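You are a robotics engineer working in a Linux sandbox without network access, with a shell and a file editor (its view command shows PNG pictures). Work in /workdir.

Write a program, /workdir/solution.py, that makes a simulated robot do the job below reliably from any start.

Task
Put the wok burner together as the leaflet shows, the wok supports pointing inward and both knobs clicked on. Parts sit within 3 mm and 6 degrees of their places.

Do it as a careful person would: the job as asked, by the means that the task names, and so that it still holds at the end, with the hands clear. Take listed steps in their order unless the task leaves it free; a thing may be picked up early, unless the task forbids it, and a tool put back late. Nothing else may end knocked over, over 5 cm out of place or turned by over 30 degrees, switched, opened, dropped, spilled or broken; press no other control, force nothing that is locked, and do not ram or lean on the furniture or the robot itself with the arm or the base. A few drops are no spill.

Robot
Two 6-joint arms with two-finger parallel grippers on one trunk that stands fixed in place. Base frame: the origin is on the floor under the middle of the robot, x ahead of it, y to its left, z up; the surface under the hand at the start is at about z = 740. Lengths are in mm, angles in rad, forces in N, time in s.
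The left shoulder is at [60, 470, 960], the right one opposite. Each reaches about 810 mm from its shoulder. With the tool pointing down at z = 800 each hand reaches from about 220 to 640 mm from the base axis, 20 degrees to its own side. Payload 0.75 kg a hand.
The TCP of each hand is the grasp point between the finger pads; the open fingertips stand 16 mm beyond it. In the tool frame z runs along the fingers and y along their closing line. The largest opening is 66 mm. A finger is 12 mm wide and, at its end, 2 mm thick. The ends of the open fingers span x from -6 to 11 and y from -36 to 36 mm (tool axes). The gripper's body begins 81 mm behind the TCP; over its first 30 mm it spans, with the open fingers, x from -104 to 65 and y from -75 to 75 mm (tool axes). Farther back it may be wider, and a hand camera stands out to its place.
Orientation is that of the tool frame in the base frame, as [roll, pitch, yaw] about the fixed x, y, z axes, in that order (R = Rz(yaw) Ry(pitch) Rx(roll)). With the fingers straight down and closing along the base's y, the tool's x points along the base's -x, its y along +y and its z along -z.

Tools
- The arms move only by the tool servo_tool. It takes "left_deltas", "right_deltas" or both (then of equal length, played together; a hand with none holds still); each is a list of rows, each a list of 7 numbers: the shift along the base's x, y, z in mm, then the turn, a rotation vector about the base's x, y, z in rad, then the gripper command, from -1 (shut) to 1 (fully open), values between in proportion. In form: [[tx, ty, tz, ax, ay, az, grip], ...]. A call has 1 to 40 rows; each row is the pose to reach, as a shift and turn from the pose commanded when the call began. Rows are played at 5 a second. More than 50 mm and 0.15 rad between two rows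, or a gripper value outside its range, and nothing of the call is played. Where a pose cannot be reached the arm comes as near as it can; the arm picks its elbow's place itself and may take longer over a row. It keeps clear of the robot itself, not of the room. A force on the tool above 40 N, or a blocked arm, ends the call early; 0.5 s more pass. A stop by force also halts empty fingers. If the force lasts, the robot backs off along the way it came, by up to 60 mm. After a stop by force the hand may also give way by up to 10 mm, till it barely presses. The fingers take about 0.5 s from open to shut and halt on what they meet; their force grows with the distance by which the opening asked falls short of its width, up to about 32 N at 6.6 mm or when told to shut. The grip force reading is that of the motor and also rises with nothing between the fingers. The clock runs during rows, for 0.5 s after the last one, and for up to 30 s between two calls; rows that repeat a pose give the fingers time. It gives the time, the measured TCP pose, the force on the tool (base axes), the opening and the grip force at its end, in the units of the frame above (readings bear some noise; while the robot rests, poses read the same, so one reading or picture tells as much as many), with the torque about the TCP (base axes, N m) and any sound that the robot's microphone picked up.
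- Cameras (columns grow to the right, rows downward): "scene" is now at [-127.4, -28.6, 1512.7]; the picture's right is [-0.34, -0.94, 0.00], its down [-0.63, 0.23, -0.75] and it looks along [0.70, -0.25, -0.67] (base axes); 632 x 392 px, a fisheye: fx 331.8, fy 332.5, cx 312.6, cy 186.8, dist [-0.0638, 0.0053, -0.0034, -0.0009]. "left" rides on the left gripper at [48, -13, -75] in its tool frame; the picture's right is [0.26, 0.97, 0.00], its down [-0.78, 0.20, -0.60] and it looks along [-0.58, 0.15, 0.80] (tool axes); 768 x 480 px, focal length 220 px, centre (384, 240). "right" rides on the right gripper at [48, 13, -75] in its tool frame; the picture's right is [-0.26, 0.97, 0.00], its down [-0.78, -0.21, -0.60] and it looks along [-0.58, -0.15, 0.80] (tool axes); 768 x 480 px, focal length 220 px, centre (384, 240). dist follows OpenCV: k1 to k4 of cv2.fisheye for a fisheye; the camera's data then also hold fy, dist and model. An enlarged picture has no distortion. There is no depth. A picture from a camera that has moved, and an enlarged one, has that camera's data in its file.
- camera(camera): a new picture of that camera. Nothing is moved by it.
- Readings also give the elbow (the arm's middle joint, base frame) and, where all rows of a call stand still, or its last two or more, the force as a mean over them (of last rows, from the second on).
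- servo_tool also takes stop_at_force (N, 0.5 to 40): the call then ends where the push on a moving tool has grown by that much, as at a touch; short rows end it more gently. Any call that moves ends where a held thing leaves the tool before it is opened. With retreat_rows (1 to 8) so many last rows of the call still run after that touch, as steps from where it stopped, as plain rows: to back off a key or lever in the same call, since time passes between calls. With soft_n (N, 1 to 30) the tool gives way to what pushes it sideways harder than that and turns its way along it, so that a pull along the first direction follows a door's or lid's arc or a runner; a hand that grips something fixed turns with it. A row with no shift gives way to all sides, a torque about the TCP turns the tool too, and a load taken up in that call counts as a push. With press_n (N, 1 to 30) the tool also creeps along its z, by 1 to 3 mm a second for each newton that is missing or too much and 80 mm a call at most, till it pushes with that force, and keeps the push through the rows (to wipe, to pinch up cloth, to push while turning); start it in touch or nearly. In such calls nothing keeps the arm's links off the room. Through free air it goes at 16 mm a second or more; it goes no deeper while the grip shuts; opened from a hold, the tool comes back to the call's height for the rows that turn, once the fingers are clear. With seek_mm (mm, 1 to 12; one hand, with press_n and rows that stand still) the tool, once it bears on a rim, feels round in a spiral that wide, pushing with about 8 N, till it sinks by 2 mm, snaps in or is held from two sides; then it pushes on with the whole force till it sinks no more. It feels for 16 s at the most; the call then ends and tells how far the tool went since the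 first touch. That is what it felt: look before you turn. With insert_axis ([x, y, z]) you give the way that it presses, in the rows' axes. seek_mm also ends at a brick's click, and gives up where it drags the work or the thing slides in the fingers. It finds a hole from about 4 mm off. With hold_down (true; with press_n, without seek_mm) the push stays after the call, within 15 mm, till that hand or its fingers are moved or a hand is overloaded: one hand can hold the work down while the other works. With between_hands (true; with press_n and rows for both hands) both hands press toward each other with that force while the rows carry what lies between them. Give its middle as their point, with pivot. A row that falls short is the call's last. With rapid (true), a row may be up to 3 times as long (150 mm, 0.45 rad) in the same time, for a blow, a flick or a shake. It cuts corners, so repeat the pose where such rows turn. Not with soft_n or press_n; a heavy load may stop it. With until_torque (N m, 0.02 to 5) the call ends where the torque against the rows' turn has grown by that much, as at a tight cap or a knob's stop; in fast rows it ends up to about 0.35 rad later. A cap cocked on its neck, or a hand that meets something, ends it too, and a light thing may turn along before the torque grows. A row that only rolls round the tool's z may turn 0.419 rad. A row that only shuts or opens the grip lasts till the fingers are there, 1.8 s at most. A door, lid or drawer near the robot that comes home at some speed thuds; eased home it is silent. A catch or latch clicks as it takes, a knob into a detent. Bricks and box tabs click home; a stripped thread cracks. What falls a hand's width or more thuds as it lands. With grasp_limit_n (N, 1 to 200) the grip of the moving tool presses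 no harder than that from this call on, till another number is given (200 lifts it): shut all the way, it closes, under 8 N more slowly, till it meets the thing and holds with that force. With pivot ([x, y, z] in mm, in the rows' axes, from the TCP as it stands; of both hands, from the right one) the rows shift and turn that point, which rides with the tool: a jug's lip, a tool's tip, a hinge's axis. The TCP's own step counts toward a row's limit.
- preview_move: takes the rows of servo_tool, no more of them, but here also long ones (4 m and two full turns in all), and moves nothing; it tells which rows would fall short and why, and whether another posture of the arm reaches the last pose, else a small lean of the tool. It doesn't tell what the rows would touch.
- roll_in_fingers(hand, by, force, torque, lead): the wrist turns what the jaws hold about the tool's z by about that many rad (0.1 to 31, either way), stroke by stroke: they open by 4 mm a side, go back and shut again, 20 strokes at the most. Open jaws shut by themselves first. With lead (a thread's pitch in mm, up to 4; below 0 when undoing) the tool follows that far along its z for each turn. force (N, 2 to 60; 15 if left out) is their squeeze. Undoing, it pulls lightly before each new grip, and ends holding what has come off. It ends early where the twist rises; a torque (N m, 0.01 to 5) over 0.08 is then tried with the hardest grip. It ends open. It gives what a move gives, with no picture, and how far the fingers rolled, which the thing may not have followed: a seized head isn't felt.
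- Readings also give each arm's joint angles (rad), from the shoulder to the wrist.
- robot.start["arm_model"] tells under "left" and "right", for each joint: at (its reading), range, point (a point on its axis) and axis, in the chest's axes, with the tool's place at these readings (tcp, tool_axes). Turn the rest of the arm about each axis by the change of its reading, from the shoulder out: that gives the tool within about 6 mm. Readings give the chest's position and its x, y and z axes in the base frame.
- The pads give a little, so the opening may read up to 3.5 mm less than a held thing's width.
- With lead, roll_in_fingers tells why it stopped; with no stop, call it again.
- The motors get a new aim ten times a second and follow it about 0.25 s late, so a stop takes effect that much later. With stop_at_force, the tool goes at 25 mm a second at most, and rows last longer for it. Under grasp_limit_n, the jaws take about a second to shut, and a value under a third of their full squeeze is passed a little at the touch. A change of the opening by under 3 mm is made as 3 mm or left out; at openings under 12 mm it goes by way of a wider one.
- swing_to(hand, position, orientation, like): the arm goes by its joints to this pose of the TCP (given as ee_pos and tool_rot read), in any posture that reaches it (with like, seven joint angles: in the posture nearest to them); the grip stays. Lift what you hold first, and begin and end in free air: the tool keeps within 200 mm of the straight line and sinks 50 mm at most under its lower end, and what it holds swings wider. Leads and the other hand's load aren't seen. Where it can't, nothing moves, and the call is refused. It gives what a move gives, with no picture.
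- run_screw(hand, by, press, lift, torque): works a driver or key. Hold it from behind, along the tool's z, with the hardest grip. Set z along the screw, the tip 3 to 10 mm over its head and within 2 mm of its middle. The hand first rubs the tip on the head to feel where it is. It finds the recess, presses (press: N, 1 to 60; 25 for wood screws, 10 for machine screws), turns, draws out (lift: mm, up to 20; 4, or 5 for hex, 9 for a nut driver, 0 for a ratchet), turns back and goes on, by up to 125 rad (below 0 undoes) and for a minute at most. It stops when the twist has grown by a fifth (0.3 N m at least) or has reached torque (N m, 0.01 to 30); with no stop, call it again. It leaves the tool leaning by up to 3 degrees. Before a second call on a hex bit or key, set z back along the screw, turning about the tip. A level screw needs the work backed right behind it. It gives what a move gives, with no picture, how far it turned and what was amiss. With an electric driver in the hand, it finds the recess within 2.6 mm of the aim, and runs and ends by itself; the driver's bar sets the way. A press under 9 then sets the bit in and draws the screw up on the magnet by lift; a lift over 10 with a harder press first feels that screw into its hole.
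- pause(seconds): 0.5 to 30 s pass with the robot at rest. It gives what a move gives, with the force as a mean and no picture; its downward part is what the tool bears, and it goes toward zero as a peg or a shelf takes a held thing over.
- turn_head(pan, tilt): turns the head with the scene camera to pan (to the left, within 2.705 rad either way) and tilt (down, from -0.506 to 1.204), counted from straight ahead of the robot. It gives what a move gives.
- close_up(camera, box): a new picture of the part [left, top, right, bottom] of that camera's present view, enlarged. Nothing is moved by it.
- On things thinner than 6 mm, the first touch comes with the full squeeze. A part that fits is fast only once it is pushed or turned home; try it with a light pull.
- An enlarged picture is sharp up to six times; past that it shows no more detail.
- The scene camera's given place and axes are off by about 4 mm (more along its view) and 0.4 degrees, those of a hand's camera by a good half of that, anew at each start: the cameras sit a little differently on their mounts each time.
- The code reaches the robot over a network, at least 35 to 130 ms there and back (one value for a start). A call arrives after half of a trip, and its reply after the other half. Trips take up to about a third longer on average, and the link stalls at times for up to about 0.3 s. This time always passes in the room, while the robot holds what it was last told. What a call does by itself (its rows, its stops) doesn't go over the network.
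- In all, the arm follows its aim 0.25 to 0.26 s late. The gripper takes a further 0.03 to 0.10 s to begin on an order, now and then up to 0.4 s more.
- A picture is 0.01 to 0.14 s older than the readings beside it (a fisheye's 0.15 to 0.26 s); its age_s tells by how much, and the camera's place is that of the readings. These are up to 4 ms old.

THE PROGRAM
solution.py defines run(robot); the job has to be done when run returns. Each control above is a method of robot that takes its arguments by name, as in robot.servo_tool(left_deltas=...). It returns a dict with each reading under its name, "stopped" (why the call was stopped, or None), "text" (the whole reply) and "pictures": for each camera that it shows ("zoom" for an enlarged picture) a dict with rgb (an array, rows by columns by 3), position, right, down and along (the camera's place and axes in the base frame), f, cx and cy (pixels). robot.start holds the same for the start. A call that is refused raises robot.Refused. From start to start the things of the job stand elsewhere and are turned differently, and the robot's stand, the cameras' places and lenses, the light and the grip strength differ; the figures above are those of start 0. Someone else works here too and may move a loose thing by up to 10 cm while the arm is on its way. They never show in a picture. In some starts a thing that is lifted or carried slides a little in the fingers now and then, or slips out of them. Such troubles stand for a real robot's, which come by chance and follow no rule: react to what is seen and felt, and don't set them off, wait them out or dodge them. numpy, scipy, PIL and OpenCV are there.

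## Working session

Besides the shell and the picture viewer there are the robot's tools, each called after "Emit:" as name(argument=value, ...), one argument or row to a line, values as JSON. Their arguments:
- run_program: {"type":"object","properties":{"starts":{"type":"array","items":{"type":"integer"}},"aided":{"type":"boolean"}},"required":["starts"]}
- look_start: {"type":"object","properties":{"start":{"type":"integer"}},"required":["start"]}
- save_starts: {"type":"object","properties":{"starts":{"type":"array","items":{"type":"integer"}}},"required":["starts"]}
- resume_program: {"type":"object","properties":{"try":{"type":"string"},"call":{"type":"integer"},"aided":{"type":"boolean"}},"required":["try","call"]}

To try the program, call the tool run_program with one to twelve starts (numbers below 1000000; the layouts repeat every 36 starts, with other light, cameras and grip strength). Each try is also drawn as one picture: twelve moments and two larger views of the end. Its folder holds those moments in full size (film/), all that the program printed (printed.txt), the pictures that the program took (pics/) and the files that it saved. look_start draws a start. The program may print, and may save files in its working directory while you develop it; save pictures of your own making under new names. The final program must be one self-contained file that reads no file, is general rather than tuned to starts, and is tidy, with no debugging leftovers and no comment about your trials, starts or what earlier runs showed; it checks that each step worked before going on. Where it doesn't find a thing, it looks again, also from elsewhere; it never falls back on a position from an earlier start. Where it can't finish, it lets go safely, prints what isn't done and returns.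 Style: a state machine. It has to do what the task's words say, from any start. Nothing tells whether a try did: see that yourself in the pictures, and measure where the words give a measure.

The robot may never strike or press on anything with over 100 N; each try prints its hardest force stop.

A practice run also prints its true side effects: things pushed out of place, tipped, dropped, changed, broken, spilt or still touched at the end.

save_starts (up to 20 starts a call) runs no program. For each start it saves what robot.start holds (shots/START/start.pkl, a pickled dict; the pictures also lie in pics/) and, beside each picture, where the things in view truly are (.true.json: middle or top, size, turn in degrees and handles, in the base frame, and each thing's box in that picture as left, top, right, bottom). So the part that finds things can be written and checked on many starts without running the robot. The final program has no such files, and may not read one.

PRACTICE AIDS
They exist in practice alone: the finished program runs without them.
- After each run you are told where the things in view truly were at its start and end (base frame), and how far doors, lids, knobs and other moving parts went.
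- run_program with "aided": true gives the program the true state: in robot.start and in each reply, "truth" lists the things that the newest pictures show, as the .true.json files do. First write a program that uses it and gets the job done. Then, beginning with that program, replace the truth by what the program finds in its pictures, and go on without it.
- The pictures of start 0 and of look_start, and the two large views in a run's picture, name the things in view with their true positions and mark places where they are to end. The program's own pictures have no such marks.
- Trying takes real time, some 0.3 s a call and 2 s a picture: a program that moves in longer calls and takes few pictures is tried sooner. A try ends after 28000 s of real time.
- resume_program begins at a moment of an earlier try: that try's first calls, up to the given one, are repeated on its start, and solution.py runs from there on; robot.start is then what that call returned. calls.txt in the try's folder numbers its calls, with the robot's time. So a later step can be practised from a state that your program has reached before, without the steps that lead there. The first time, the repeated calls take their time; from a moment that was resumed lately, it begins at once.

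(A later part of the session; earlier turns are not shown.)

```bash
cd /workdir; cat src/c_vision.py
```

```text
# ---------------------------------------------------------------- pictures

def ramp(x, low, high):
    return np.clip((x - low) / (high - low), 0, 1)


def likeness(rgb, paint):
    """How much each colour, taken relative to the table's, looks like the paint (0 to 1)."""
    r, g, b = np.moveaxis(np.log(rgb + 0.04), -1, 0)
    light = (r + g + b) / 3
    cold, ruddy = b - (r + g) / 2, r - g
    plain = ramp(np.abs(cold - 0.15), 0.55, 0.35) * ramp(np.abs(ruddy + 0.04), 0.35, 0.2)
    if paint == BLUE:
        return ramp(b - r, 0.18, 0.38) * ramp(light, -0.2, -0.45)
    if paint == BRASS:
        return ramp(-cold, 0.2, 0.5) * ramp(ruddy, 0.6, 0.45)
    if paint == RED:
        return ramp(ruddy, 0.12, 0.3) * ramp(g - b, 0.5, 0.3)
    if paint == BLACK:
        return ramp(light, -0.85, -1.25) * ramp(np.abs(cold - 0.1), 0.65, 0.4) * ramp(ruddy, 0.45, 0.3)
    if paint == WHITE:
        return plain * ramp(light, -1.0, -0.6)
    return plain * ramp(light, -1.7, -1.2)


class View:
    """One picture, with its camera's pose as the robot reads it."""

    def __init__(self, picture, white):
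        self.image = picture["rgb"].astype(np.float32) / np.asarray(white, np.float32)
        axes = np.array([picture["right"], picture["down"], picture["along"]], float).T
        self.pose = pose(picture["position"], Rotation.from_matrix(axes).as_matrix())
        self.f = picture["f"]
        self.centre = np.array([picture["cx"], picture["cy"]]) - 0.5
        self.dist = picture.get("dist") if picture.get("model") == "fisheye" else None
        self.size = np.array(self.image.shape[1::-1])
        self.blurred, self.maps = {}, {}
        self.clear = np.ones(self.image.shape[:2], np.float32)

    @property
    def eye(self):
        return self.pose[:3, 3]

    def project(self, points):
        q = (np.asarray(points, float) - self.eye) @ self.pose[:3, :3]
        flat = q[..., :2] / np.maximum(q[..., 2:], 1.0)
        if self.dist is not None:
            radius = np.linalg.norm(flat, axis=-1, keepdims=True) + 1e-9
            angle = np.arctan(radius)
            flat *= angle / radius * np.polyval([*self.dist[::-1], 1], angle ** 2)
        return flat * self.f + self.centre

    def rays(self, pixels):
        flat = (np.asarray(pixels, float) - self.centre) / self.f
        return np.concatenate([flat, np.ones_like(flat[..., :1])], -1) @ self.pose[:3, :3].T

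    def on_plane(self, pixels, z):
        rays = self.rays(pixels)
        return self.eye + rays * (z - self.eye[2]) / rays[..., 2:]

    def shows(self, pixels, margin=0):
        return ((pixels >= margin) & (pixels <= self.size - 1 - margin)).all(-1)

    def sample(self, pixels, blur=0.7):
        if blur not in self.blurred:
            self.blurred[blur] = cv2.GaussianBlur(self.image, (0, 0), blur)
        grid = np.ascontiguousarray(pixels, np.float32)
        return cv2.remap(self.blurred[blur], grid, None, cv2.INTER_LINEAR, borderMode=cv2.BORDER_REPLICATE)

    def screen(self, bodies):
        """Notes which pixels the bodies cover."""
        width, height = self.size // 4
        pixels = np.stack(np.meshgrid(np.arange(width), np.arange(height)), -1).reshape(-1, 2) * 4 + 1.5
        rays = unit(self.rays(pixels))
        clear = np.ones(len(pixels), np.float32)
        for shape, T in bodies:
            near = np.linalg.norm(np.cross(rays, T[:3, 3] - self.eye), axis=1) < shape.extent
            clear[near] *= shape.first_hit(apply(inv(T), self.eye), apply(inv(T), self.eye + 2000 * rays[near])) > 1
        self.clear *= cv2.resize(cv2.erode(clear.reshape(height, width), None), tuple(map(int, self.size)))

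    def map(self, paint, blur):
        """The likeness to a paint or, with none, the strength of edges by twice their direction."""
        blur = 2 ** (round(2 * math.log2(max(blur, 0.7))) / 2)
        if (paint, blur) not in self.maps:
            if paint is None:
                logs = np.log(cv2.GaussianBlur(self.image, (0, 0), max(0.8, blur / 3)) + 0.1)
                slope = (cv2.Sobel(logs, -1, 1, 0) + 1j * cv2.Sobel(logs, -1, 0, 1)) / 8 * max(1.2, blur / 3)
                doubled = (slope ** 2).mean(2)
                doubled = doubled / (np.abs(doubled) + 0.015 ** 2)
                plane = np.dstack([doubled.real, doubled.imag])
            else:
                plane = likeness(cv2.GaussianBlur(self.image, (0, 0), 0.7), paint)
            self.maps[paint, blur] = cv2.GaussianBlur(plane.astype(np.float32), (0, 0), blur)
        return self.maps[paint, blur]


def lookup(plane, pixels):
    """Values at a table of pixels; nought outside the picture."""
    return cv2.remap(plane, np.ascontiguousarray(pixels, np.float32), None, cv2.INTER_LINEAR)


class Contour:
    """The visible contour points of some bodies in one view, and the picture's edges near them."""

    def __init__(self, view, bodies, screens=(), creases=False):
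        eye = view.eye
        pieces = []
        for shape, T in bodies:
            points, tangents, outward, paints, rims = shape.outline(apply(inv(T), eye))
            pieces.append((apply(T, points), tangents @ T[:3, :3].T, outward @ T[:3, :3].T, paints, rims))
        points, tangents, outward, paints, rims = map(np.concatenate, zip(*pieces))
        normals = np.cross(tangents, unit(points - eye))
        keep = (np.linalg.norm(normals, axis=1) > 0.2) & view.shows(view.project(points), 3)
        keep &= ((points - eye) @ view.pose[:3, 2] > 15) & (rims | creases)
        normals = unit(normals) * np.sign((normals * outward).sum(1) + 1e-9)[:, None]
        points, normals, paints, rims, outward = (a[keep] for a in (points, normals, paints, rims, outward))
        probes = points + 0.25 * np.where(rims[:, None], normals, unit(outward))
        keep = np.ones(len(points), bool)
        for number, (shape, T) in enumerate((*screens, *bodies)):
            back = inv(T)
            hits = shape.first_hit(apply(back, eye), apply(back, probes[keep]))
            if number >= len(screens) and not shape.faint:
                rims[keep] &= np.isinf(hits)
            keep[keep] = hits > 1
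        self.view = view
        self.points, self.normals, self.paints, self.rims = (a[keep] for a in (points, normals, paints, rims))
        self.pixels = view.project(self.points)
        plane = self.normals @ view.pose[:3, :2]
        self.across = unit(plane)
        self.gain = view.f / np.linalg.norm(plane, axis=1) / ((self.points - eye) @ view.pose[:3, 2])

    def search(self, reach, count=3):
        """Looks across the contour for edges, up to reach pixels away; keeps the likeliest."""
        if not len(self.points):
            self.offsets = self.merits = np.zeros((0, count))
            return self
        stride = 1 if reach <= 14 else 2 if reach <= 32 else 4
        steps = np.arange(-int(reach / stride) - 4, int(reach / stride) + 5) * stride
        grid = self.pixels[:, None] + steps[None, :, None] * self.across[:, None]
        side = self.across[:, None, ::-1] * [1.5 * stride, -1.5 * stride]
        line = sum(self.view.sample(grid + k * side, 0.7 * stride) for k in (-1, 0, 1)) / 3
        slope = np.linalg.norm(line[:, 2:] - line[:, :-2], axis=2)
        level = np.linalg.norm(line[:, 1:-1], axis=2) + 0.25
        before, here, after = slope[:, 1:-3], slope[:, 2:-2], slope[:, 3:-1]
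        merit = ramp(here / level[:, 2:-2], 0.015, 0.09) * ((here >= before) & (here > after))
        for paint in np.unique(self.paints):
            rows = self.paints == paint
            like = likeness(line[rows], paint)
            outside = np.minimum(like[:, 6:], like[:, 5:-1])
            if paint == BLACK:
                like = likeness(0.65 * line[rows], paint)      # it may have a sheen
            inside = np.maximum(like[:, :-6], like[:, 1:-5])
            if paint in (BLUE, BRASS, RED, BLACK):
                fits = np.where(self.rims[rows, None], inside * (1 - 0.8 * outside), 0.6 * inside * outside)
            else:
                fits = 0.2 + 0.8 * inside if paint == STEEL else inside
            merit[rows] *= fits
        merit *= self.view.shows(grid[:, 3:-3], 2)
        places = steps[3:-3] + stride * 0.5 * (before - after) / np.minimum(before - 2 * here + after, -1e-6)
        best = np.argsort(-merit * (1 - 0.3 * np.abs(steps[3:-3]) / reach), axis=1)[:, :count]
        self.offsets = np.take_along_axis(places, best, 1)
        self.merits = np.take_along_axis(merit, best, 1)
        return self

    def jacobian(self, pivot):
        """Pixels across the contour for a shift of the bodies and a turn about the pivot."""
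        return np.c_[self.normals, np.cross(self.points - pivot, self.normals)] * self.gain[:, None]


def agreement(offsets, merits, expected, width):
    """For each contour point the edge that agrees best with the expected offset, and its weight."""
    weights = merits / (1 + ((offsets - expected[:, None]) / width) ** 2) ** 2
    best = weights.argmax(1)[:, None]
    return np.take_along_axis(offsets, best, 1)[:, 0], np.take_along_axis(weights, best, 1)[:, 0]



def scan(view, shape, poses, span, step):
    """Slides each pose level by up to span; gives the one that fits the picture best, and its score."""
    marks = np.arange(-int(span / step), int(span / step) + 1) * step
    shifts = np.array([(x, y, 0.0) for x in marks for y in marks if math.hypot(x, y) <= span + step / 2])
    best, top = poses[0], 0.0
    for T in poses:
        contour = Contour(view, [(shape, T)], creases=shape.faint)
        rows = np.flatnonzero(contour.paints != STEEL)
        rows = rows[::len(rows) // 150 + 1]
        if len(rows) < 12:
            continue
        points, across, paint = contour.points[rows], contour.across[rows], contour.paints[rows[0]]
        blur = 0.45 * step * float(np.median(contour.gain))
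        pixels = view.project(points + shifts[:, None])
        weights = lookup(view.clear, pixels)
        if shape.faint:
            doubled = np.c_[across[:, 0] ** 2 - across[:, 1] ** 2, 2 * across[:, 0] * across[:, 1]]
            merits = (lookup(view.map(None, blur), pixels) * doubled).sum(2)
        else:
            plane, aside = view.map(paint, blur), across * (1 + 1.6 * blur)
            merits = lookup(plane, pixels - aside) * (1 - lookup(plane, pixels + aside))
        scores = (merits * weights).sum(1) / np.maximum(weights.sum(1), 0.6 * len(rows))
        if scores.max() > top:
            best, top = shifted(T, shifts[scores.argmax()]), float(scores.max())
    return best, top


Match = collections.namedtuple("Match", "motion information quality count")


def fit(view, bodies, pivot, covariance, reaches, screens=(), motion=np.eye(4)):
    """Moves the bodies until their contours lie on the picture's edges.

    The covariance is that of their shift and their turn about the pivot; each reach (mm) is one round's."""
    prior = np.linalg.inv(covariance)
    faint, step = bodies[0][0].faint, bodies[0][0].step
    for reach in reaches:
        contour = Contour(view, [(shape, motion @ T) for shape, T in bodies], screens, faint or reach < 1.3)
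        if len(contour.points) < 8:
            return Match(motion, np.zeros((6, 6)), 0.0, 0)
        gain = float(np.median(contour.gain))
        contour.search(max(reach * gain, 3))
        centre = apply(motion, pivot)
        J, gone, x = contour.jacobian(centre), np.r_[centre - pivot, rotvec(motion)], np.zeros(6)
        for width in np.maximum(np.geomspace(0.7, 0.2, 6) * reach * gain, 0.8):
            offsets, weights = agreement(contour.offsets, contour.merits, J @ x, width)
            weights = weights * step / 5 / (0.4 * width ** 2 + (0.05 * gain) ** 2)
            information = J.T @ (J * weights[:, None])
            x = np.linalg.solve(information + prior, J.T @ (weights * offsets) - prior @ gone)
        motion = twist(centre, x[:3], x[3:]) @ motion
    judged = contour.rims | faint
    weights = agreement(contour.offsets, contour.merits, J @ x, max(0.7 * gain, 1.5))[1]
    return Match(motion, information, float(weights[judged].sum() / max(judged.sum(), 1)), int(judged.sum()))


def search(view, bodies, pivot, covariance, starts, screens=(), keep=4):
    """Fits roughly from each of the starting motions and finely from the likeliest; gives the best match."""
    def fit_from(start, reaches):
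        match = fit(view, [(shape, start @ T) for shape, T in bodies], apply(start, pivot), covariance, reaches, screens)
        return match._replace(motion=match.motion @ start)

    rough = sorted((fit_from(start, (3.5,)) for start in starts), key=lambda match: -match.quality)
    return max((fit_from(match.motion, (2.5, 1.2, 0.8)) for match in rough[:keep]), key=lambda match: match.quality)


def spread(level, height, tilt, yaw):
    """A covariance for a shift (mm) and a turn (degrees)."""
    return np.diag(np.array([level, level, height, tilt * DEG, tilt * DEG, yaw * DEG]) ** 2)
```

```bash
cd /workdir; cat src/d_parts.py src/e_arm.py
```

```text
# ---------------------------------------------------------------- the parts (mm, z up from their feet)

POST, PEG_FOOT, RAIL_TOP = 90.0, 71.5, 25.0
STEM_X, STEM_Y, VALVE_TOP = -124.0, 34.0, 31.5
PIN_CIRCLE = 46.0


def frame_shape():
    s = Shape(3.0)
    for k in range(4):
        side = upright(0, 0, 0, k * math.pi / 2)
        corner = side @ upright(POST, POST, 0, math.pi / 4)
        s.box((-10.75, 10.75), (-10.75, 10.75), (1.2, 71.3), BLUE, corner, bevel=1.0)
        s.box((-5.95, 5.95), (-5.95, 5.95), (70, 90), BLUE, corner)
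        s.box((84.1, 95.9), (-88, 88), (14, 24.8), BLUE, side)
        s.box((87.5, 93.5), (-6, 6), (24, 34), BLUE, side, drawn=False)
    s.box((-112, 88), (-6.5, 6.5), (13.9, 24.3), BLUE)
    s.box((-6.2, 6.2), (-88, 88), (13.9, 24.3), BLUE)
    s.turned([(8.9, 24), (8.9, 55.3), (6.9, 57.3), (0, 57.3)], BRASS)
    s.box((-137.8, -110.3), (-54.8, 54.8), (0, 31.3), BRASS, bevel=1.8)
    for y in (-STEM_Y, STEM_Y):
        s.turned([(3.5, 31), (3.5, 46.2), (2.5, 47.2), (0, 47.2)], STEEL, STEM_X, y)
    return s


def finger_shape(gap, grown=0.0):
    s = Shape(2.0)
    g = grown
    for side in (-1, 1):
        def at(rows):
            return [(x, side * (gap / 2 + y), z) for x, y, z in rows]
        tip = [(x, y, 16 + g) for x in (-0.8 - g, 8.6 + g) for y in (0, 0.4 + g)]
        neck = [(x, y, -45) for x in (-13.5 - g, 21.7 + g) for y in (0, 24 + g)]
        bulge = [(21 + (10 + g) * math.cos(a), y, -54 + (10 + g) * math.sin(a))
                 for a in np.arange(8) * math.pi / 4 for y in (0, 24)]
        s.block(at(tip + neck), BLACK)
        s.block(at(bulge + [(-16, 0, -45), (-18, 0, -60), (-18, 24, -60)]), BLACK, drawn=False)
        s.block(at(itertools.product((-16, 24), (0, 26), (-58, -85))), BLACK, drawn=False)
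    return s



def cap_shape(radius):
    return Shape(1.5).turned([(0, 0), (radius - 0.1, 0), (radius - 0.1, 17.8), (radius + 2, 17.8), (radius + 2, 23.4),
                              (radius + 0.5, 24.9), (0, 24.9)], BRASS)


def knob_shape(paint):
    return Shape(1.5).turned([(0, 0), (15.7, 0), (15.7, 20.1), (13.8, 22), (0, 22)], paint)


def support_shape():
    """The arm points along -x."""
    s = Shape(1.5).turned([(0, 0), (15, 0), (15, 32.5), (13.5, 34), (0, 34)], BLACK)
    corners = (-12, 20.2), (-12, 33.9), (-64, 27.6), (-64, 21.2)
    return s.block([(x, y, z) for y in (-4.25, 4.25) for x, z in corners], BLACK)


def head_shape():
    s = Shape(2.0).turned([(0, 0), (16, 0), (16, 38), (0, 38)], BLACK)
    s.turned([(8, 38), (8, 53.4), (6.5, 54.9), (0, 54.9)], STEEL)
    for k in range(6):
        spoke = upright(0, 0, 0, k * math.pi / 3)
        x, y, _ = apply(spoke, (PIN_CIRCLE, 0, 0))
        s.box((10, 40), (-5.6, 5.6), (27.7, 37.6), BLACK, spoke)
        s.turned([(0, 28.8), (11, 28.8), (11, 38), (0, 38)], BLACK, x, y)
        s.turned([(6, 38), (6, 53.4), (4.5, 54.9), (0, 54.9)], STEEL, x, y)
    return s


def pan_shape():
    return Shape(3.0, True).turned([(9.7, 0), (72, 0), (78, 18), (74.9, 18), (69, 2.9), (9.7, 2.9), (9.7, 0)], WHITE)


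def ring_shape():
    return Shape(3.0, True).turned([(84.5, 0), (87, 0), (87, 60), (84.5, 60), (84.5, 0)], GREY)


def leaflet_shape():
    """An A3 board that leans back, seen from the middle of its foot."""
    s = Shape(8.0, True).box((0, 4), (-210, 210), (0, 297), WHITE, pose(turn=rot((0, 23 * DEG, 0))))
    return s.box((20, 130), (-200, 200), (0, 40), WHITE, drawn=False)


def surroundings_shape():
    """What to keep clear of round the worktop, seen from the frame: the wall, the side table and its load."""
    s = Shape().box((460, 520), (-700, 700), (0, 600), WHITE, drawn=False)
    s.box((10, 460), (-800, -538), (0, 128), WHITE, drawn=False)
    return s.box((110, 460), (-800, -620), (0, 350), WHITE, drawn=False)


def platform_shape():
    """The robot's own platform and the feet of its arms, seen from the base axis at the worktop's height."""
    s = Shape().box((0, 183), (-700, 700), (0, 101), BLACK, drawn=False)
    for y in (-470, 470):
        s.turned([(85, 0), (85, 145), (63, 145), (63, 185), (48, 185), (48, 290), (0, 290)], BLACK, 60, y)
    return s


@dataclasses.dataclass(eq=False)
class Kind:
    name: str
    shape: Shape
    count: int = 1
    height: float = 0.0
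    radius: float = 0.0       # of the circle that it takes up on the table
    turns: int = 0            # how often it looks the same in a full turn; 0 if round
    entry: float = 0.0        # how high above its seat it meets what takes it
    weight: float = 0.0       # N
    width: float = 0.0        # between the fingers
    holds: tuple = ()         # ways to grip it: at what height, and how far beyond the TCP
    wall: float = 0.0         # the radius of the wall that is gripped, if it is not taken across its middle
    slant: float = 0.0        # of that wall

    def yaws(self, step):
        period = 2 * math.pi / self.turns if self.turns else step
        return np.arange(round(period / step)) * step


FRAME = Kind("frame", frame_shape(), height=90, radius=145, turns=1)
LEAFLET = Kind("leaflet", leaflet_shape(), height=275, radius=250, turns=1)
SURROUNDINGS = Kind("surroundings", surroundings_shape(), radius=800)
PLATFORM = Kind("platform", platform_shape(), radius=800)
PAN = Kind("drip pan", pan_shape(), 1, 18, 78, 0, 32.3, 1.0, 3, ((13, 9.5),), wall=74.5, slant=21 * DEG)
HEAD = Kind("burner head", head_shape(), 1, 55, 57, 6, 29.3, 1.8, 16, ((49, 9),))
LARGE_CAP = Kind("large cap", cap_shape(15), 1, 25, 17, 0, 16, 0.5, 34, ((20, 4), (21, 11)))
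SMALL_CAP = Kind("small cap", cap_shape(11), 6, 25, 13, 0, 16, 0.3, 26, ((20, 4), (21, 11)))
RING = Kind("wind ring", ring_shape(), 1, 60, 87, 0, 10, 1.5, 2.5, ((49, 4),), wall=85.7)
SUPPORT = Kind("wok support", support_shape(), 4, 34, 65, 1, 18, 0.7, 30, ((24, 4), (28, 11)))
RED_KNOB = Kind("red knob", knob_shape(RED), 1, 22, 16, 0, 15, 0.1, 31, ((12, 7.5), (16, 11)))
BLACK_KNOB = Kind("black knob", knob_shape(BLACK), 1, 22, 16, 0, 15, 0.1, 31, ((12, 7.5), (16, 11)))
KNOBS = RED_KNOB, BLACK_KNOB
STEPS = (PAN, HEAD, LARGE_CAP, SMALL_CAP, RING, SUPPORT, RED_KNOB, BLACK_KNOB)    # in the leaflet's order


class Thing:
    def __init__(self, kind, T):
        self.kind, self.pose = kind, T
        self.seat = None                  # the number of its seat, once it is in place
        self.drawn = None, None           # its heights as last drawn into a relief

    @property
    def middle(self):
        return apply(self.pose, UP * self.kind.height / 2)

    @property
    def body(self):
        return self.kind.shape, self.pose

    def bounds(self, margin):
        """Points round it, to aim a camera by."""
        radius, angles = self.kind.radius + margin, np.arange(8) * math.pi / 4
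        return apply(self.pose, [(radius * math.cos(a), radius * math.sin(a), z)
                                 for a in angles for z in (-margin / 2, self.kind.height + margin / 2)])


# ---------------------------------------------------------------- the arms

SIDES = ("left", "right")

# How far a joint trails its command (rad): by its own weight, by friction, and by friction under that weight.
SAG = np.array([0, 19.5, 7.0, 0, 0, 0]) * 1e-3
FRICTION = np.array([3.0, 8.0, 6.5, 2.5, 4.5, 3.0]) * 1e-3
DRAG = np.array([0, 10.0, 1.5, 0, 0, 0]) * 1e-3
STIFFNESS = np.array([40, 120, 250, 15, 37, 8]) * 1e3            # N mm per rad
LEEWAY = np.array([150, 35, 100, 150, 120, 150]) * 1e-3          # rad to keep from the joints' limits
MISREADING = np.array([15, 15, 18, 40, 35, 45]) * 1e-3           # rad by which the joints may be read wrong


def spin(angle, axis):
    """Rotation matrices about x, y or z (axis 0, 1 or 2) for an array of angles."""
    i, j = (axis + 1) % 3, (axis + 2) % 3
    R = np.zeros(np.shape(angle) + (3, 3))
    R[..., axis, axis] = 1
    R[..., i, i] = R[..., j, j] = np.cos(angle)
    R[..., j, i] = np.sin(angle)
    R[..., i, j] = -R[..., j, i]
    return R


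def tool_turn(heading, lean, slant=0.0):
    """Fingers down, leaning toward the heading; the camera looks that way from behind them."""
    return spin(heading, 2) @ spin(slant, 0) @ spin(math.pi - np.asarray(lean), 1)


class Chain:
    """An arm's geometry. Joints: waist, shoulder, elbow, forearm roll, wrist bend, tool roll."""

    def __init__(self, start, side):
        model = start["arm_model"][side]
        points = np.array(model["point"]) + start["chest position"]
        upper = points[3] - points[1]
        self.shoulder = points[1]
        self.upper, self.fore = norm(upper), norm(points[5] - points[3])
        self.hand = norm(np.array(model["tcp"]) + start["chest position"] - points[5])
        self.crook = angle_between(upper, UP) - model["at"][1]
        self.limits = np.array(model["range"])[[0, 1, 3, 4, 5, 6]]

    def _links(self, q):
        waist = spin(q[0], 2)
        elbow = self.shoulder + waist @ spin(q[1] + self.crook, 1)[:, 2] * self.upper
        fore = waist @ spin(q[1] + q[2], 1)
        wrist = elbow + fore[:, 2] * self.fore
        rolled = fore @ spin(q[3], 2)
        R = rolled @ spin(q[4], 1) @ spin(q[5], 2)
        axes = np.array([UP, waist[:, 1], waist[:, 1], fore[:, 2], rolled[:, 1], R[:, 2]])
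        pivots = np.array([self.shoulder, self.shoulder, elbow, wrist, wrist, wrist])
        return pose(wrist + R[:, 2] * self.hand, R), axes, pivots

    def forward(self, q):
        return self._links(q)[0]

    def jacobian(self, q, point):
        """The shift of a point that rides with the tool, and its turn, for each joint."""
        _, axes, pivots = self._links(q)
        return np.vstack([np.cross(axes, point - pivots).T, axes.T])

    def load(self, q):
        """The share of the arm's own weight that bears on each joint."""
        fore = math.sin(q[1] + q[2])
        hand = 0.25 * (fore * math.cos(q[4]) + math.cos(q[1] + q[2]) * math.sin(q[4]) * math.cos(q[3]))
        return np.array([0, math.sin(q[1] + self.crook) + 0.6 * (fore + hand), fore + hand, 0, 0, 0])

    def inverse(self, T):
        """Joints for one pose or many, and the millimetres of reach that are left."""
        R = T[..., :3, :3]
        x, y, z = np.moveaxis(T[..., :3, 3] - R[..., 2] * self.hand - self.shoulder, -1, 0)
        wanted = np.sqrt(x * x + y * y + z * z)
        far = np.clip(wanted, 40, self.upper + self.fore - 2)
        rise = np.arctan2(np.hypot(x, y), z)
        upper = rise - np.arccos((far ** 2 + self.upper ** 2 - self.fore ** 2) / (2 * far * self.upper))
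        fore = rise + np.arccos((far ** 2 + self.fore ** 2 - self.upper ** 2) / (2 * far * self.fore))
        waist, shoulder = np.arctan2(y, x), upper - self.crook
        W = np.swapaxes(spin(waist, 2) @ spin(fore, 1), -1, -2) @ R
        q = [waist, shoulder, fore - shoulder, np.arctan2(W[..., 1, 2], W[..., 0, 2]),
             np.arccos(np.clip(W[..., 2, 2], -1, 1)), np.arctan2(W[..., 2, 1], -W[..., 2, 0])]
        return np.stack(q, -1), self.upper + self.fore - wanted


class Blocked(Exception):
    """A move ended early, or far from its aim."""


class Arm:
    """Moves one arm by its joints, leading each by its lag, and keeps track of how its readings err."""

    def __init__(self, robot, side):
        self.robot, self.side = robot, side
        self.chain = Chain(robot.start, side)
        self.note(robot.start)
        self.command = self.joints
        self.opening = 66.0                           # as commanded
        self.way = np.zeros(6)                        # the sense in which each joint moved last
        self.burden = 0.0, np.zeros(3)                # the weight that it bears, and where (tool axes)
        self.trim = np.zeros(6)                       # lag beyond the usual, with this burden
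        self.errors = np.zeros(6)                     # true minus read joint angles
        self.doubt = np.diag(MISREADING ** 2)         # their covariance
        self.heard = ""
        self.home = pose((260, self.chain.shoulder[1] * 1.02, 1040), tool_turn(0, 10 * DEG))
        self.parked = False

    def note(self, reply):
        turn = Rotation.from_euler("xyz", reply[self.side + "_tool_rot"]).as_matrix()
        self.read = pose(reply[self.side + "_ee_pos"], turn)
        self.gap = reply[self.side + "_finger_gap"]
        self.flipped = reply[self.side + "_joint angles"][5] < 0

    @property
    def joints(self):
        return self.chain.inverse(self.read)[0]

    @property
    def tool(self):
        """Where the tool is believed to be."""
        return self.chain.forward(self.joints + self.errors)

    def solve(self, T):
        return self.chain.inverse(T)[0] - self.errors

    def strain(self, T):
        """A cost that grows near the end of the reach, a joint's limit or a straight wrist."""
        q, spare = self.chain.inverse(T)
        q -= self.errors
        room = (np.minimum(q - self.chain.limits[:, 0], self.chain.limits[:, 1] - q) / LEEWAY).min(-1)
        bend = q[..., 4]
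        cost = (3 * ramp(spare, 45, 10) ** 2 + 3 * ramp(bend, 0.65, 0.25) ** 2 + 3 * ramp(room, 3.3, 1) ** 2
                + 0.25 * q[..., 3] ** 2 + 0.12 * q[..., 5] ** 2)
        return np.where((spare > 5) & (bend > 0.25) & (room > 1) & (np.abs(q[..., 3]) < 1.9), cost, np.inf)

    def bear(self, weight, point=np.zeros(3)):
        self.burden, self.trim = (weight, point), np.zeros(6)

    def lag(self, q, way):
        load, (weight, point) = self.chain.load(q), self.burden
        droop = self.chain.jacobian(q, apply(self.chain.forward(q), point))[2] * weight / STIFFNESS
        return way * (FRICTION + DRAG * np.abs(load)) - SAG * load + droop + self.trim

    def swing(self, T):
        """Swings through free air to a pose as read, after which the commanded pose is known."""
        angles = Rotation.from_matrix(T[:3, :3]).as_euler("xyz")
        q = self.chain.inverse(T)[0]
        self.note(self.robot.swing_to(hand=self.side, position=T[:3, 3].tolist(), orientation=angles.tolist(),
                                      like=np.insert(q, 2, 0).tolist()))
        self.command, self.way = q, np.zeros(6)

    def swing_home(self):
        self.swing(self.home)
        self.parked = True

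    def rows_between(self, a, b):
        """Joint positions after a, up to b, no farther apart than two rows may be."""
        A, B = self.chain.forward(a), self.chain.forward(b)
        if norm(B[:3, 3] - A[:3, 3]) < 48 and norm(rotvec(B @ inv(A))) < 0.145:
            return [b]
        return self.rows_between(a, (a + b) / 2) + self.rows_between((a + b) / 2, b)

    def play(self, commands):
        """Plays joint commands, one a row."""
        grip = float(np.clip(self.opening / 33 - 1, -1, 1))
        path = [q for a, b in zip([self.command, *commands], commands) for q in self.rows_between(a, b)]
        self.parked = False
        while path:
            origin, rows = self.chain.forward(self.command), []
            while path and len(rows) < 40 and (not rows or norm(rows[-1][3:6]) < 2.4):
                self.command = path.pop(0)
                T = self.chain.forward(self.command)
                rows.append([*(T[:3, 3] - origin[:3, 3]).tolist(), *rotvec(T @ inv(origin)).tolist(), grip])
            reply = self.robot.servo_tool(**{self.side + "_deltas": rows})
            self.note(reply)
            trace_reply(self, reply)  # dev
            self.heard += reply["text"]
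            if "commanded pose is now the measured one" in reply["text"]:
                self.command, self.way = self.joints, np.zeros(6)
            if reply["stopped"] or "out of reach" in reply["text"]:
                raise Blocked(reply["stopped"] or "out of reach")

    def track(self, aims):
        """Leads the joints through the aims, and tells by how much they fell short of the last."""
        start = reached = self.joints
        command, commands = self.command, []
        for aim in aims:
            moving = np.abs(aim - reached) > 0.0005
            self.way = np.where(moving, np.sign(aim - reached), self.way)
            reached = np.where(moving, aim, reached)
            command = np.where(reached != start, reached + self.lag(reached, self.way), command)
            commands.append(command)
        self.play(commands)
        log_move(self, start, reached, len(aims))  # dev
        return reached - self.joints

    def follow(self, corners, speed=40.0):
        """Goes through the given joint positions at about speed millimetres a row, easing off and in."""
        corners = [self.joints, *corners]
        dense = [corners[0]]
        for a, b in zip(corners, corners[1:]):
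            count = int(np.abs(b - a).max() / 0.03) + 1
            dense += [a + (b - a) * (k + 1) / count for k in range(count)]
        poses = [self.chain.forward(q) for q in dense]
        steps = [max(norm(B[:3, 3] - A[:3, 3]), 330 * norm(rotvec(B @ inv(A))), 130 * np.abs(b - a).max())
                 for A, B, a, b in zip(poses, poses[1:], dense, dense[1:])]
        length = np.cumsum([0, *steps])
        for count in itertools.count(1):
            paces = np.minimum(1, 0.3 * np.minimum(np.arange(count, 0, -1), np.arange(1, count + 1)))
            if paces.sum() * speed >= length[-1]:
                break
        marks = np.cumsum(paces) / paces.sum() * length[-1]
        self.track(np.array([np.interp(marks, length, column) for column in np.array(dense).T]).T)
        if norm(self.read[:3, 3] - poses[-1][:3, 3]) > 20 or self.flipped:
            raise Blocked("fell short")

    def line(self, start, end):
        """Joint positions along a straight move of the tool. Where the wrist would straighten, it stays as it is."""
        turn, shift = rotvec(end @ inv(start)), end[:3, 3] - start[:3, 3]
        count = int(max(norm(shift) / 8, norm(turn) / 0.04)) + 1
        path, stiff = [self.solve(start)], False
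        for share in (np.arange(count) + 1) / count:
            q = self.solve(twist(start[:3, 3], shift * share, turn * share) @ start)
            stiff = stiff or q[4] < min(0.2, path[-1][4])
            path.append(np.clip(np.r_[q[:3], path[-1][3:]] if stiff else q, *(self.chain.limits + [0.02, -0.02]).T))
        return path

    def glide(self, goal, speed=10.0):
        self.follow(self.line(self.tool, goal), speed)

    def nudge(self, goal, pace=2.0, free=False):
        """A short, slow move. One through free air also shows how much the joints lag."""
        start, aim = self.joints, self.solve(goal)
        count = int(norm(goal[:3, 3] - self.tool[:3, 3]) / pace) + 1
        short = self.track([start + (aim - start) * (k + 1) / count for k in range(count)])
        if free:
            self.trim = self.trim + 0.3 * np.clip(short, -0.012, 0.012)

    def push(self, force, point, rows=4):
        """Adds a force (N, base axes) at a point to what the tool exerts."""
        step = self.chain.jacobian(self.joints + self.errors, point)[:3].T @ force / STIFFNESS
        self.play([self.command + step * (k + 1) / rows for k in range(rows)])

    def fingers(self, opening, rows=3):
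        self.opening = opening
        self.play([self.command] * rows)
```

```bash
cd /workdir; cat src/f_eyes.py src/g_plan.py
```

```text
# ---------------------------------------------------------------- the cameras

TABLE = 740.0


def table_colour(view, middle, half):
    """The colour of the bare table round a place, from a view with untouched colours."""
    marks = np.linspace(-half, half, 40)
    pixels = view.project([[(middle[0] + x, middle[1] + y, TABLE) for x in marks] for y in marks])
    colours = view.sample(pixels)[lookup(view.clear, pixels) > 0.9]
    light = colours.sum(1)
    low, high = np.percentile(light, (50, 85))
    return colours[(light >= low) & (light <= high)].mean(0)


def enlargement(lens, points):
    """The box of a camera's picture that takes in the points."""
    pixels = np.clip(lens.project(points), 0, lens.size - 1)
    low, high = pixels.min(0), pixels.max(0)
    shape = lens.size if lens.dist is None else np.full(2, lens.size.min())
    half = shape / 2 * np.clip(((high - low) / shape).max(), 0.17, 0.99)
    middle = np.clip((low + high) / 2, half, lens.size - half)
    return np.r_[middle - half, middle + half].tolist()


class HandCamera:
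    """Takes a hand's pictures, and learns from what they show where the hand really is."""

    def __init__(self, arm):
        self.arm = arm
        self.lens = View(arm.robot.start["pictures"][arm.side], (1, 1, 1))
        self.given = self.mount = inv(arm.read) @ self.lens.pose
        self.white = np.ones(3)
        self.last_joints = arm.joints

    @property
    def fingers(self):
        return finger_shape(self.arm.gap, 1.0), self.arm.tool

    def take(self, points=None):
        """A new picture, enlarged to take in the points if there are any."""
        arm = self.arm
        if points is None:
            picture = arm.robot.camera(camera=arm.side)["pictures"][arm.side]
        else:
            self.lens.pose = arm.tool @ self.mount
            picture = arm.robot.close_up(camera=arm.side, box=enlargement(self.lens, points))["pictures"]["zoom"]
        view = View(picture, self.white)
        view.meta = {k: picture[k] for k in ("position", "f", "cx", "cy")}, self.white  # dev
        arm.read = view.pose @ inv(self.given)
        view.pose = arm.tool @ self.mount
        view.screen([self.fingers])
        view.image /= np.clip(np.percentile(view.image[::6, ::6].mean(2), 85), 0.45, 1.1)
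        travel = min(norm(arm.joints - self.last_joints), 1.0)
        arm.doubt = arm.doubt + np.eye(6) * (0.001 + 0.004 * travel) ** 2
        self.last_joints = arm.joints
        return view

    def adjust(self, place):
        """Takes the table's colour from round a place, and the camera's true mount from the fingers."""
        picture = self.arm.robot.camera(camera=self.arm.side)["pictures"][self.arm.side]
        view = View(picture, (1, 1, 1))
        view.screen([self.fingers])
        self.white = table_colour(view, place, 150)
        view = View(picture, self.white)
        view.pose = self.given
        match = fit(view, [(finger_shape(self.arm.gap), np.eye(4))], view.eye, spread(1.5, 1.5, 0.15, 0.15), (4, 2, 1.4))
        if match.quality > 0.3:
            self.mount = inv(match.motion) @ self.given

    def locate(self, view, thing, looseness, screens=(), span=0.0, yaws=(0.0,), least=0.4):
        """Fits the thing to the view, and shares the difference between its pose and the arm's errors."""
        arm, pivot, shape = self.arm, thing.middle, thing.kind.shape
        screens = [self.fingers, *screens]
        J = arm.chain.jacobian(arm.joints + arm.errors, pivot)
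        covariance = J @ arm.doubt @ J.T + looseness
        starts, step = [np.eye(4)], max(2.5, span / 12)
        if span:
            found = scan(view, shape, [thing.pose @ upright(0, 0, 0, yaw) for yaw in yaws], span, step)[0]
            starts.append(found @ inv(thing.pose))
        log_fit("locate", view, [thing.body], screens, pivot=pivot, covariance=covariance, motion=starts[-1], step=step)  # dev
        match = max((fit(view, [thing.body], pivot, covariance, (2 * step, step, 1.2, 0.8), screens, start)
                     for start in starts), key=lambda match: match.quality)
        if match.quality < 0.5:
            doubt = arm.doubt + np.diag((MISREADING / 3) ** 2)
            wider = J @ doubt @ J.T + looseness
            starts = [pose(view.pose[:3, :2] @ offset) for offset in itertools.product((-9, -4.5, 0, 4.5, 9), repeat=2)]
            other = search(view, [thing.body], pivot, wider, starts, screens)
            trace("  searched", match.quality, other.quality)  # dev
            if other.quality > match.quality + 0.15:
                match, covariance, arm.doubt = other, wider, doubt
        if match.quality < least or match.count < 15:
            return 0.0
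        share = looseness @ np.linalg.solve(covariance, np.r_[apply(match.motion, pivot) - pivot, rotvec(match.motion)])
        moved = twist(pivot, share[:3], share[3:])
        arm.errors = arm.chain.inverse(moved @ inv(match.motion) @ arm.tool)[0] - arm.joints
        blend = covariance + np.linalg.inv(match.information + 1e-6 * np.eye(6))
        arm.doubt = arm.doubt - arm.doubt @ J.T @ np.linalg.solve(blend, J @ arm.doubt)
        view.pose = arm.tool @ self.mount
        thing.pose = moved @ thing.pose
        return match.quality

    def measure(self, view, kind, grasp, screens=()):
        """How a held part lies in the fingers: the tool's pose in the part's frame, and how well that fits.

        If it is not where it was, it may have slid down or swung about the line between the pads."""
        tool = self.arm.tool
        part, pivot = tool @ inv(grasp), apply(tool, PINCH)
        bodies, screens = [(kind.shape, part)], [self.fingers, *screens]
        log_fit("hold", view, bodies, screens, pivot=pivot, tool=tool)  # dev
        best = fit(view, bodies, pivot, spread(0.8, 0.8, 1.2, 1.2), (2, 1.2, 0.8), screens)
        if best.quality < 0.62:
            starts = [twist(pivot, -UP * slide, tool[:3, 1] * swing * DEG)
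                      for slide in (0, 4, 8, -3) for swing in (0, -7, 7, -14, 14, -22, 22)]
            other = search(view, bodies, pivot, spread(1.5, 2, 3, 3), starts, screens)
            best = other if other.quality > best.quality + 0.08 else best
        return inv(best.motion @ part) @ tool, best.quality


# ---------------------------------------------------------------- planning

HEADINGS = np.arange(72) * 5 * DEG
LEANS = np.arange(-20, 51, 5) * DEG
PINCH = np.array([2.5, 0.0, 7.0])       # about where the pads touch a part, in tool axes
HOVER = 45.0          # how high above a grip the hand first looks


def gripper_points(opening):
    """Points on the skin of the fingers, the gripper's body and the camera, in tool axes."""
    points = []
    for z in (16, 11, 6, 0, -7, -15, -24, -34, -45, -56, -68):
        share = min((16 - z) / 61, 1.0)
        back, front, thick = -2 - 12 * share, 9.5 + 13 * share + 9 * (z < -40), 2 + 22 * share
        points += [(x, side * (opening / 2 + y), z) for side in (-1, 1) for y in (0, thick / 2, thick)
                   for x in np.linspace(back, front, 3)]
    points += [(x, y, -78) for x in (-18, 0, 18) for y in np.linspace(-75, 75, 11)]
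    points += [(x, y, z) for x, z in ((35, -68), (53, -68), (60, -78), (66, -95), (66, -125)) for y in np.linspace(-36, 36, 5)]
    points += [(x, y, -90) for x in np.linspace(-104, -30, 6) for y in np.linspace(-40, 40, 5)]
    points += [(x, y, z) for x, y in ((-112, -40), (-112, 40), (0, -75), (0, 75)) for z in (-115, -150)]
    points += [(x, y, z) for x in (-45, 45) for y in (-45, 45) for z in (-190, -240)]
    return np.array(points)


class Relief:
    """The heights of the table and of what stands on it."""

    def __init__(self, things, cell=2.0, corner=(60, -800), size=(940, 1500), margins=(2, 6, 10)):
        self.cell, self.corner = cell, np.array(corner, float)
        heights = np.full((int(size[0] / cell), int(size[1] / cell)), TABLE, np.float32)
        for thing in things:
            reach = max(thing.kind.radius, thing.kind.height) + 10
            low, high = self.cells(thing.pose[:2, 3] + [[-reach], [reach]], heights.shape)
            patch = heights[low[0]:high[0], low[1]:high[1]]
            patch[:] = np.maximum(patch, self.tops(thing, tuple(low), tuple(high)))
        discs = [cv2.getStructuringElement(cv2.MORPH_ELLIPSE, (2 * int(m / cell) + 1,) * 2) for m in margins]
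        self.layers = [cv2.dilate(heights, disc) for disc in discs]

    def cells(self, places, shape):
        return np.clip(np.rint((places - self.corner) / self.cell).astype(int), 0, np.array(shape) - 1)

    def tops(self, thing, low, high):
        key = thing.pose.tobytes(), self.cell, low, high
        if thing.drawn[0] != key:
            xy = np.moveaxis(np.mgrid[low[0]:high[0], low[1]:high[1]], 0, -1) * self.cell + self.corner
            eye, back = thing.pose[:3, 3] + UP * 1e5, inv(thing.pose)
            feet = np.c_[xy.reshape(-1, 2), np.full(xy.size // 2, TABLE)]
            hits = np.minimum(thing.kind.shape.first_hit(apply(back, eye), apply(back, feet)), 1)
            thing.drawn = key, (eye[2] + hits * (TABLE - eye[2])).reshape(xy.shape[:2])
        return thing.drawn[1]

    def headroom(self, points):
        """For each margin, how far the lowest of each row of points stays above everything."""
        i, j = np.moveaxis(self.cells(points[..., :2], self.layers[0].shape), -1, 0)
        return [(points[..., 2] - layer[i, j]).min(-1) for layer in self.layers]


def spread_points(poses, points):
    return points @ np.swapaxes(poses[..., :3, :3], -1, -2) + poses[..., None, :3, 3]


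@functools.lru_cache(maxsize=None)
def grasps(kind):
    """Tool poses in the part's frame, a row for each lean, hold and side and a column for each heading, and their costs."""
    rows, costs = [], []
    for (height, pad), side, lean in itertools.product(kind.holds, (-1, 1) if kind.wall else (0,), LEANS):
        G = np.tile(np.eye(4), (len(HEADINGS), 1, 1))
        G[:, :3, :3] = tool_turn(HEADINGS, lean, -side * kind.slant)
        G[:, :3, 3] = spin(HEADINGS, 2)[..., 1] * side * kind.wall + UP * height - G[:, :3, :3] @ [PINCH[0], 0, pad]
        rows.append(G)
        costs.append(((lean - 10 * DEG) / (28 * DEG)) ** 2 + 0.8 * (pad > kind.holds[0][1]))
    G, cost = np.array(rows), np.tile(np.array(costs)[:, None], len(HEADINGS))
    if kind.turns:
        own = Relief([Thing(kind, upright(0, 0, TABLE))], 0.5, (-100, -100), (200, 200), (0.5, 3))
        touch, near = own.headroom(spread_points(G, gripper_points(kind.width + 5)) + UP * TABLE)
        cost = np.where(touch > 0.5, cost + 0.9 * (near < 0.5), np.inf)
    return G, cost


def toil(arm, poses, relief, opening):
    """The cost of having the tool at each pose, and of getting there from above."""
    cost = np.maximum(arm.strain(poses), arm.strain(shifted(poses, UP * 50)))
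    fine = np.isfinite(cost)
    touch, near, wide = relief.headroom(spread_points(poses[fine], gripper_points(opening)))
    cost[fine] += np.where(touch > 2, 1.5 * (near < 2) + 0.5 * (wide < 2), np.inf)
    return cost


def openings(kind):
    """How wide the fingers are to take the part, and to let it go."""
    return (kind.width + 12,) * 2 if kind.wall else (kind.width + 20, kind.width + 7)


def taking_costs(arm, kind, T, relief):
    G, cost = grasps(kind)
    return cost + toil(arm, T @ G, relief, openings(kind)[0])


def putting_costs(arm, kind, T, relief):
    """For each grasp, the least cost of putting the part at T in any turn that looks the same."""
    cost = toil(arm, T @ grasps(kind)[0], relief, openings(kind)[1])
    repeats = kind.turns or len(HEADINGS)
    return np.tile(cost.reshape(len(cost), repeats, -1).min(1), repeats)


@dataclasses.dataclass
class Plan:
    cost: float
    arm: Arm
    part: Thing
    grasp: np.ndarray             # the tool's pose in the part's frame
    seat: int = None              # where the part goes: onto this seat, or else
    spot: np.ndarray = None       # to this pose on the table, to be taken anew


def cheapest(kind, costs):
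    index = np.unravel_index(costs.argmin(), costs.shape)
    return float(costs[index]), grasps(kind)[0][index]


def direct_plans(arms, part, seats, relief):
    kind, plans = part.kind, []
    for arm in arms:
        taking = taking_costs(arm, kind, part.pose, relief)
        for number, seat in seats.items():
            cost, grasp = cheapest(kind, taking + putting_costs(arm, kind, seat, relief))
            plans.append(Plan(cost, arm, part, grasp, number))
    return plans


def free_spots(kind, frame, relief):
    """Places on the table beside the frame with room for the part, the nearest to the robot's middle first."""
    radius = kind.radius + 25
    disc = [(r * math.cos(a), r * math.sin(a), 0.5) for r in np.arange(0, radius, 8) for a in np.arange(0, 6.28, 8 / radius)]
    spots = np.array([frame.pose @ pose((x, y, 0)) for x in range(-140, 141, 35) for y in range(-420, 421, 35)])
    spots = spots[relief.headroom(spread_points(spots, np.array(disc)))[2] > 0]
    return sorted(spots, key=lambda T: math.hypot(T[0, 3] - 250, T[1, 3]))


def relay_plan(arms, part, seats, frame, relief):
    """The best way to set the part down where, and so turned that, a hand can then bring it to a seat."""
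    kind, (G, own) = part.kind, grasps(part.kind)
    taking = [taking_costs(arm, kind, part.pose, relief) for arm in arms]
    seating = [own + np.min([putting_costs(arm, kind, S, relief) for S in seats.values()], 0) for arm in arms]
    best = Plan(np.inf, arms[0], part, G[0, 0])
    spots = free_spots(kind, frame, relief)
    for spot in spots[:24] + spots[24::4]:
        there = [toil(arm, spot @ G, relief, openings(kind)[0]) for arm in arms]
        for k, yaw in enumerate(HEADINGS):
            turned = [np.roll(cost, -k, axis=1) for cost in there]
            onward = min((a + b).min() for a, b in zip(turned, seating))
            for arm, a, b in zip(arms, taking, turned):
                cost, grasp = cheapest(kind, a + (b if kind.turns else b.min(1, keepdims=True)))
                if cost + onward < best.cost:
                    best = Plan(cost + onward, arm, part, grasp, spot=spot @ upright(0, 0, 0, yaw))
    return best


def easiest_turn(arm, kind, T, grasp, relief, opening):
    """Of the part's poses that look like T, the one that suits the hand best, and its cost."""
    count = kind.turns or 72
    options = np.array([T @ upright(0, 0, 0, k * 2 * math.pi / count) for k in range(count)])
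    costs = toil(arm, options @ grasp, relief, opening)
    return options[costs.argmin()], float(costs.min())


def route(arm, goal, relief, points):
    """Joint positions that lead up, across and down to the goal, with the points (tool axes) kept clear."""
    start, best = arm.tool, None
    for height in TABLE + np.array([60, 100, 130, 160, 190, 220, 260, 300, 340]):
        up, down = (arm.line(T, shifted(T, UP * max(height - T[2, 3], 0))) for T in (start, goal))
        a, b = up[-1], down[-1]
        for tucked in (0.0, 0.25, 0.5):
            via = np.minimum((a + b) / 2 + tucked * np.array([0, -1, 1, 0, 0, 0]), arm.chain.limits[:, 1] - 0.1)
            shares = np.linspace(0, 1, int(np.abs(b - a).max() / 0.03) + 3)[:, None]
            path = np.vstack([a + (via - a) * shares, via + (b - via) * shares])
            poses = np.array([arm.chain.forward(q + arm.errors) for q in path])
            room = relief.headroom(spread_points(poses, points))[2].min()
            if best is None or room > best[0] + 3:
                best = room, up + [via] + down[::-1]
            if room > 14:
                return best[1]
    trace("route room", best[0])  # dev
    return best[1]
```

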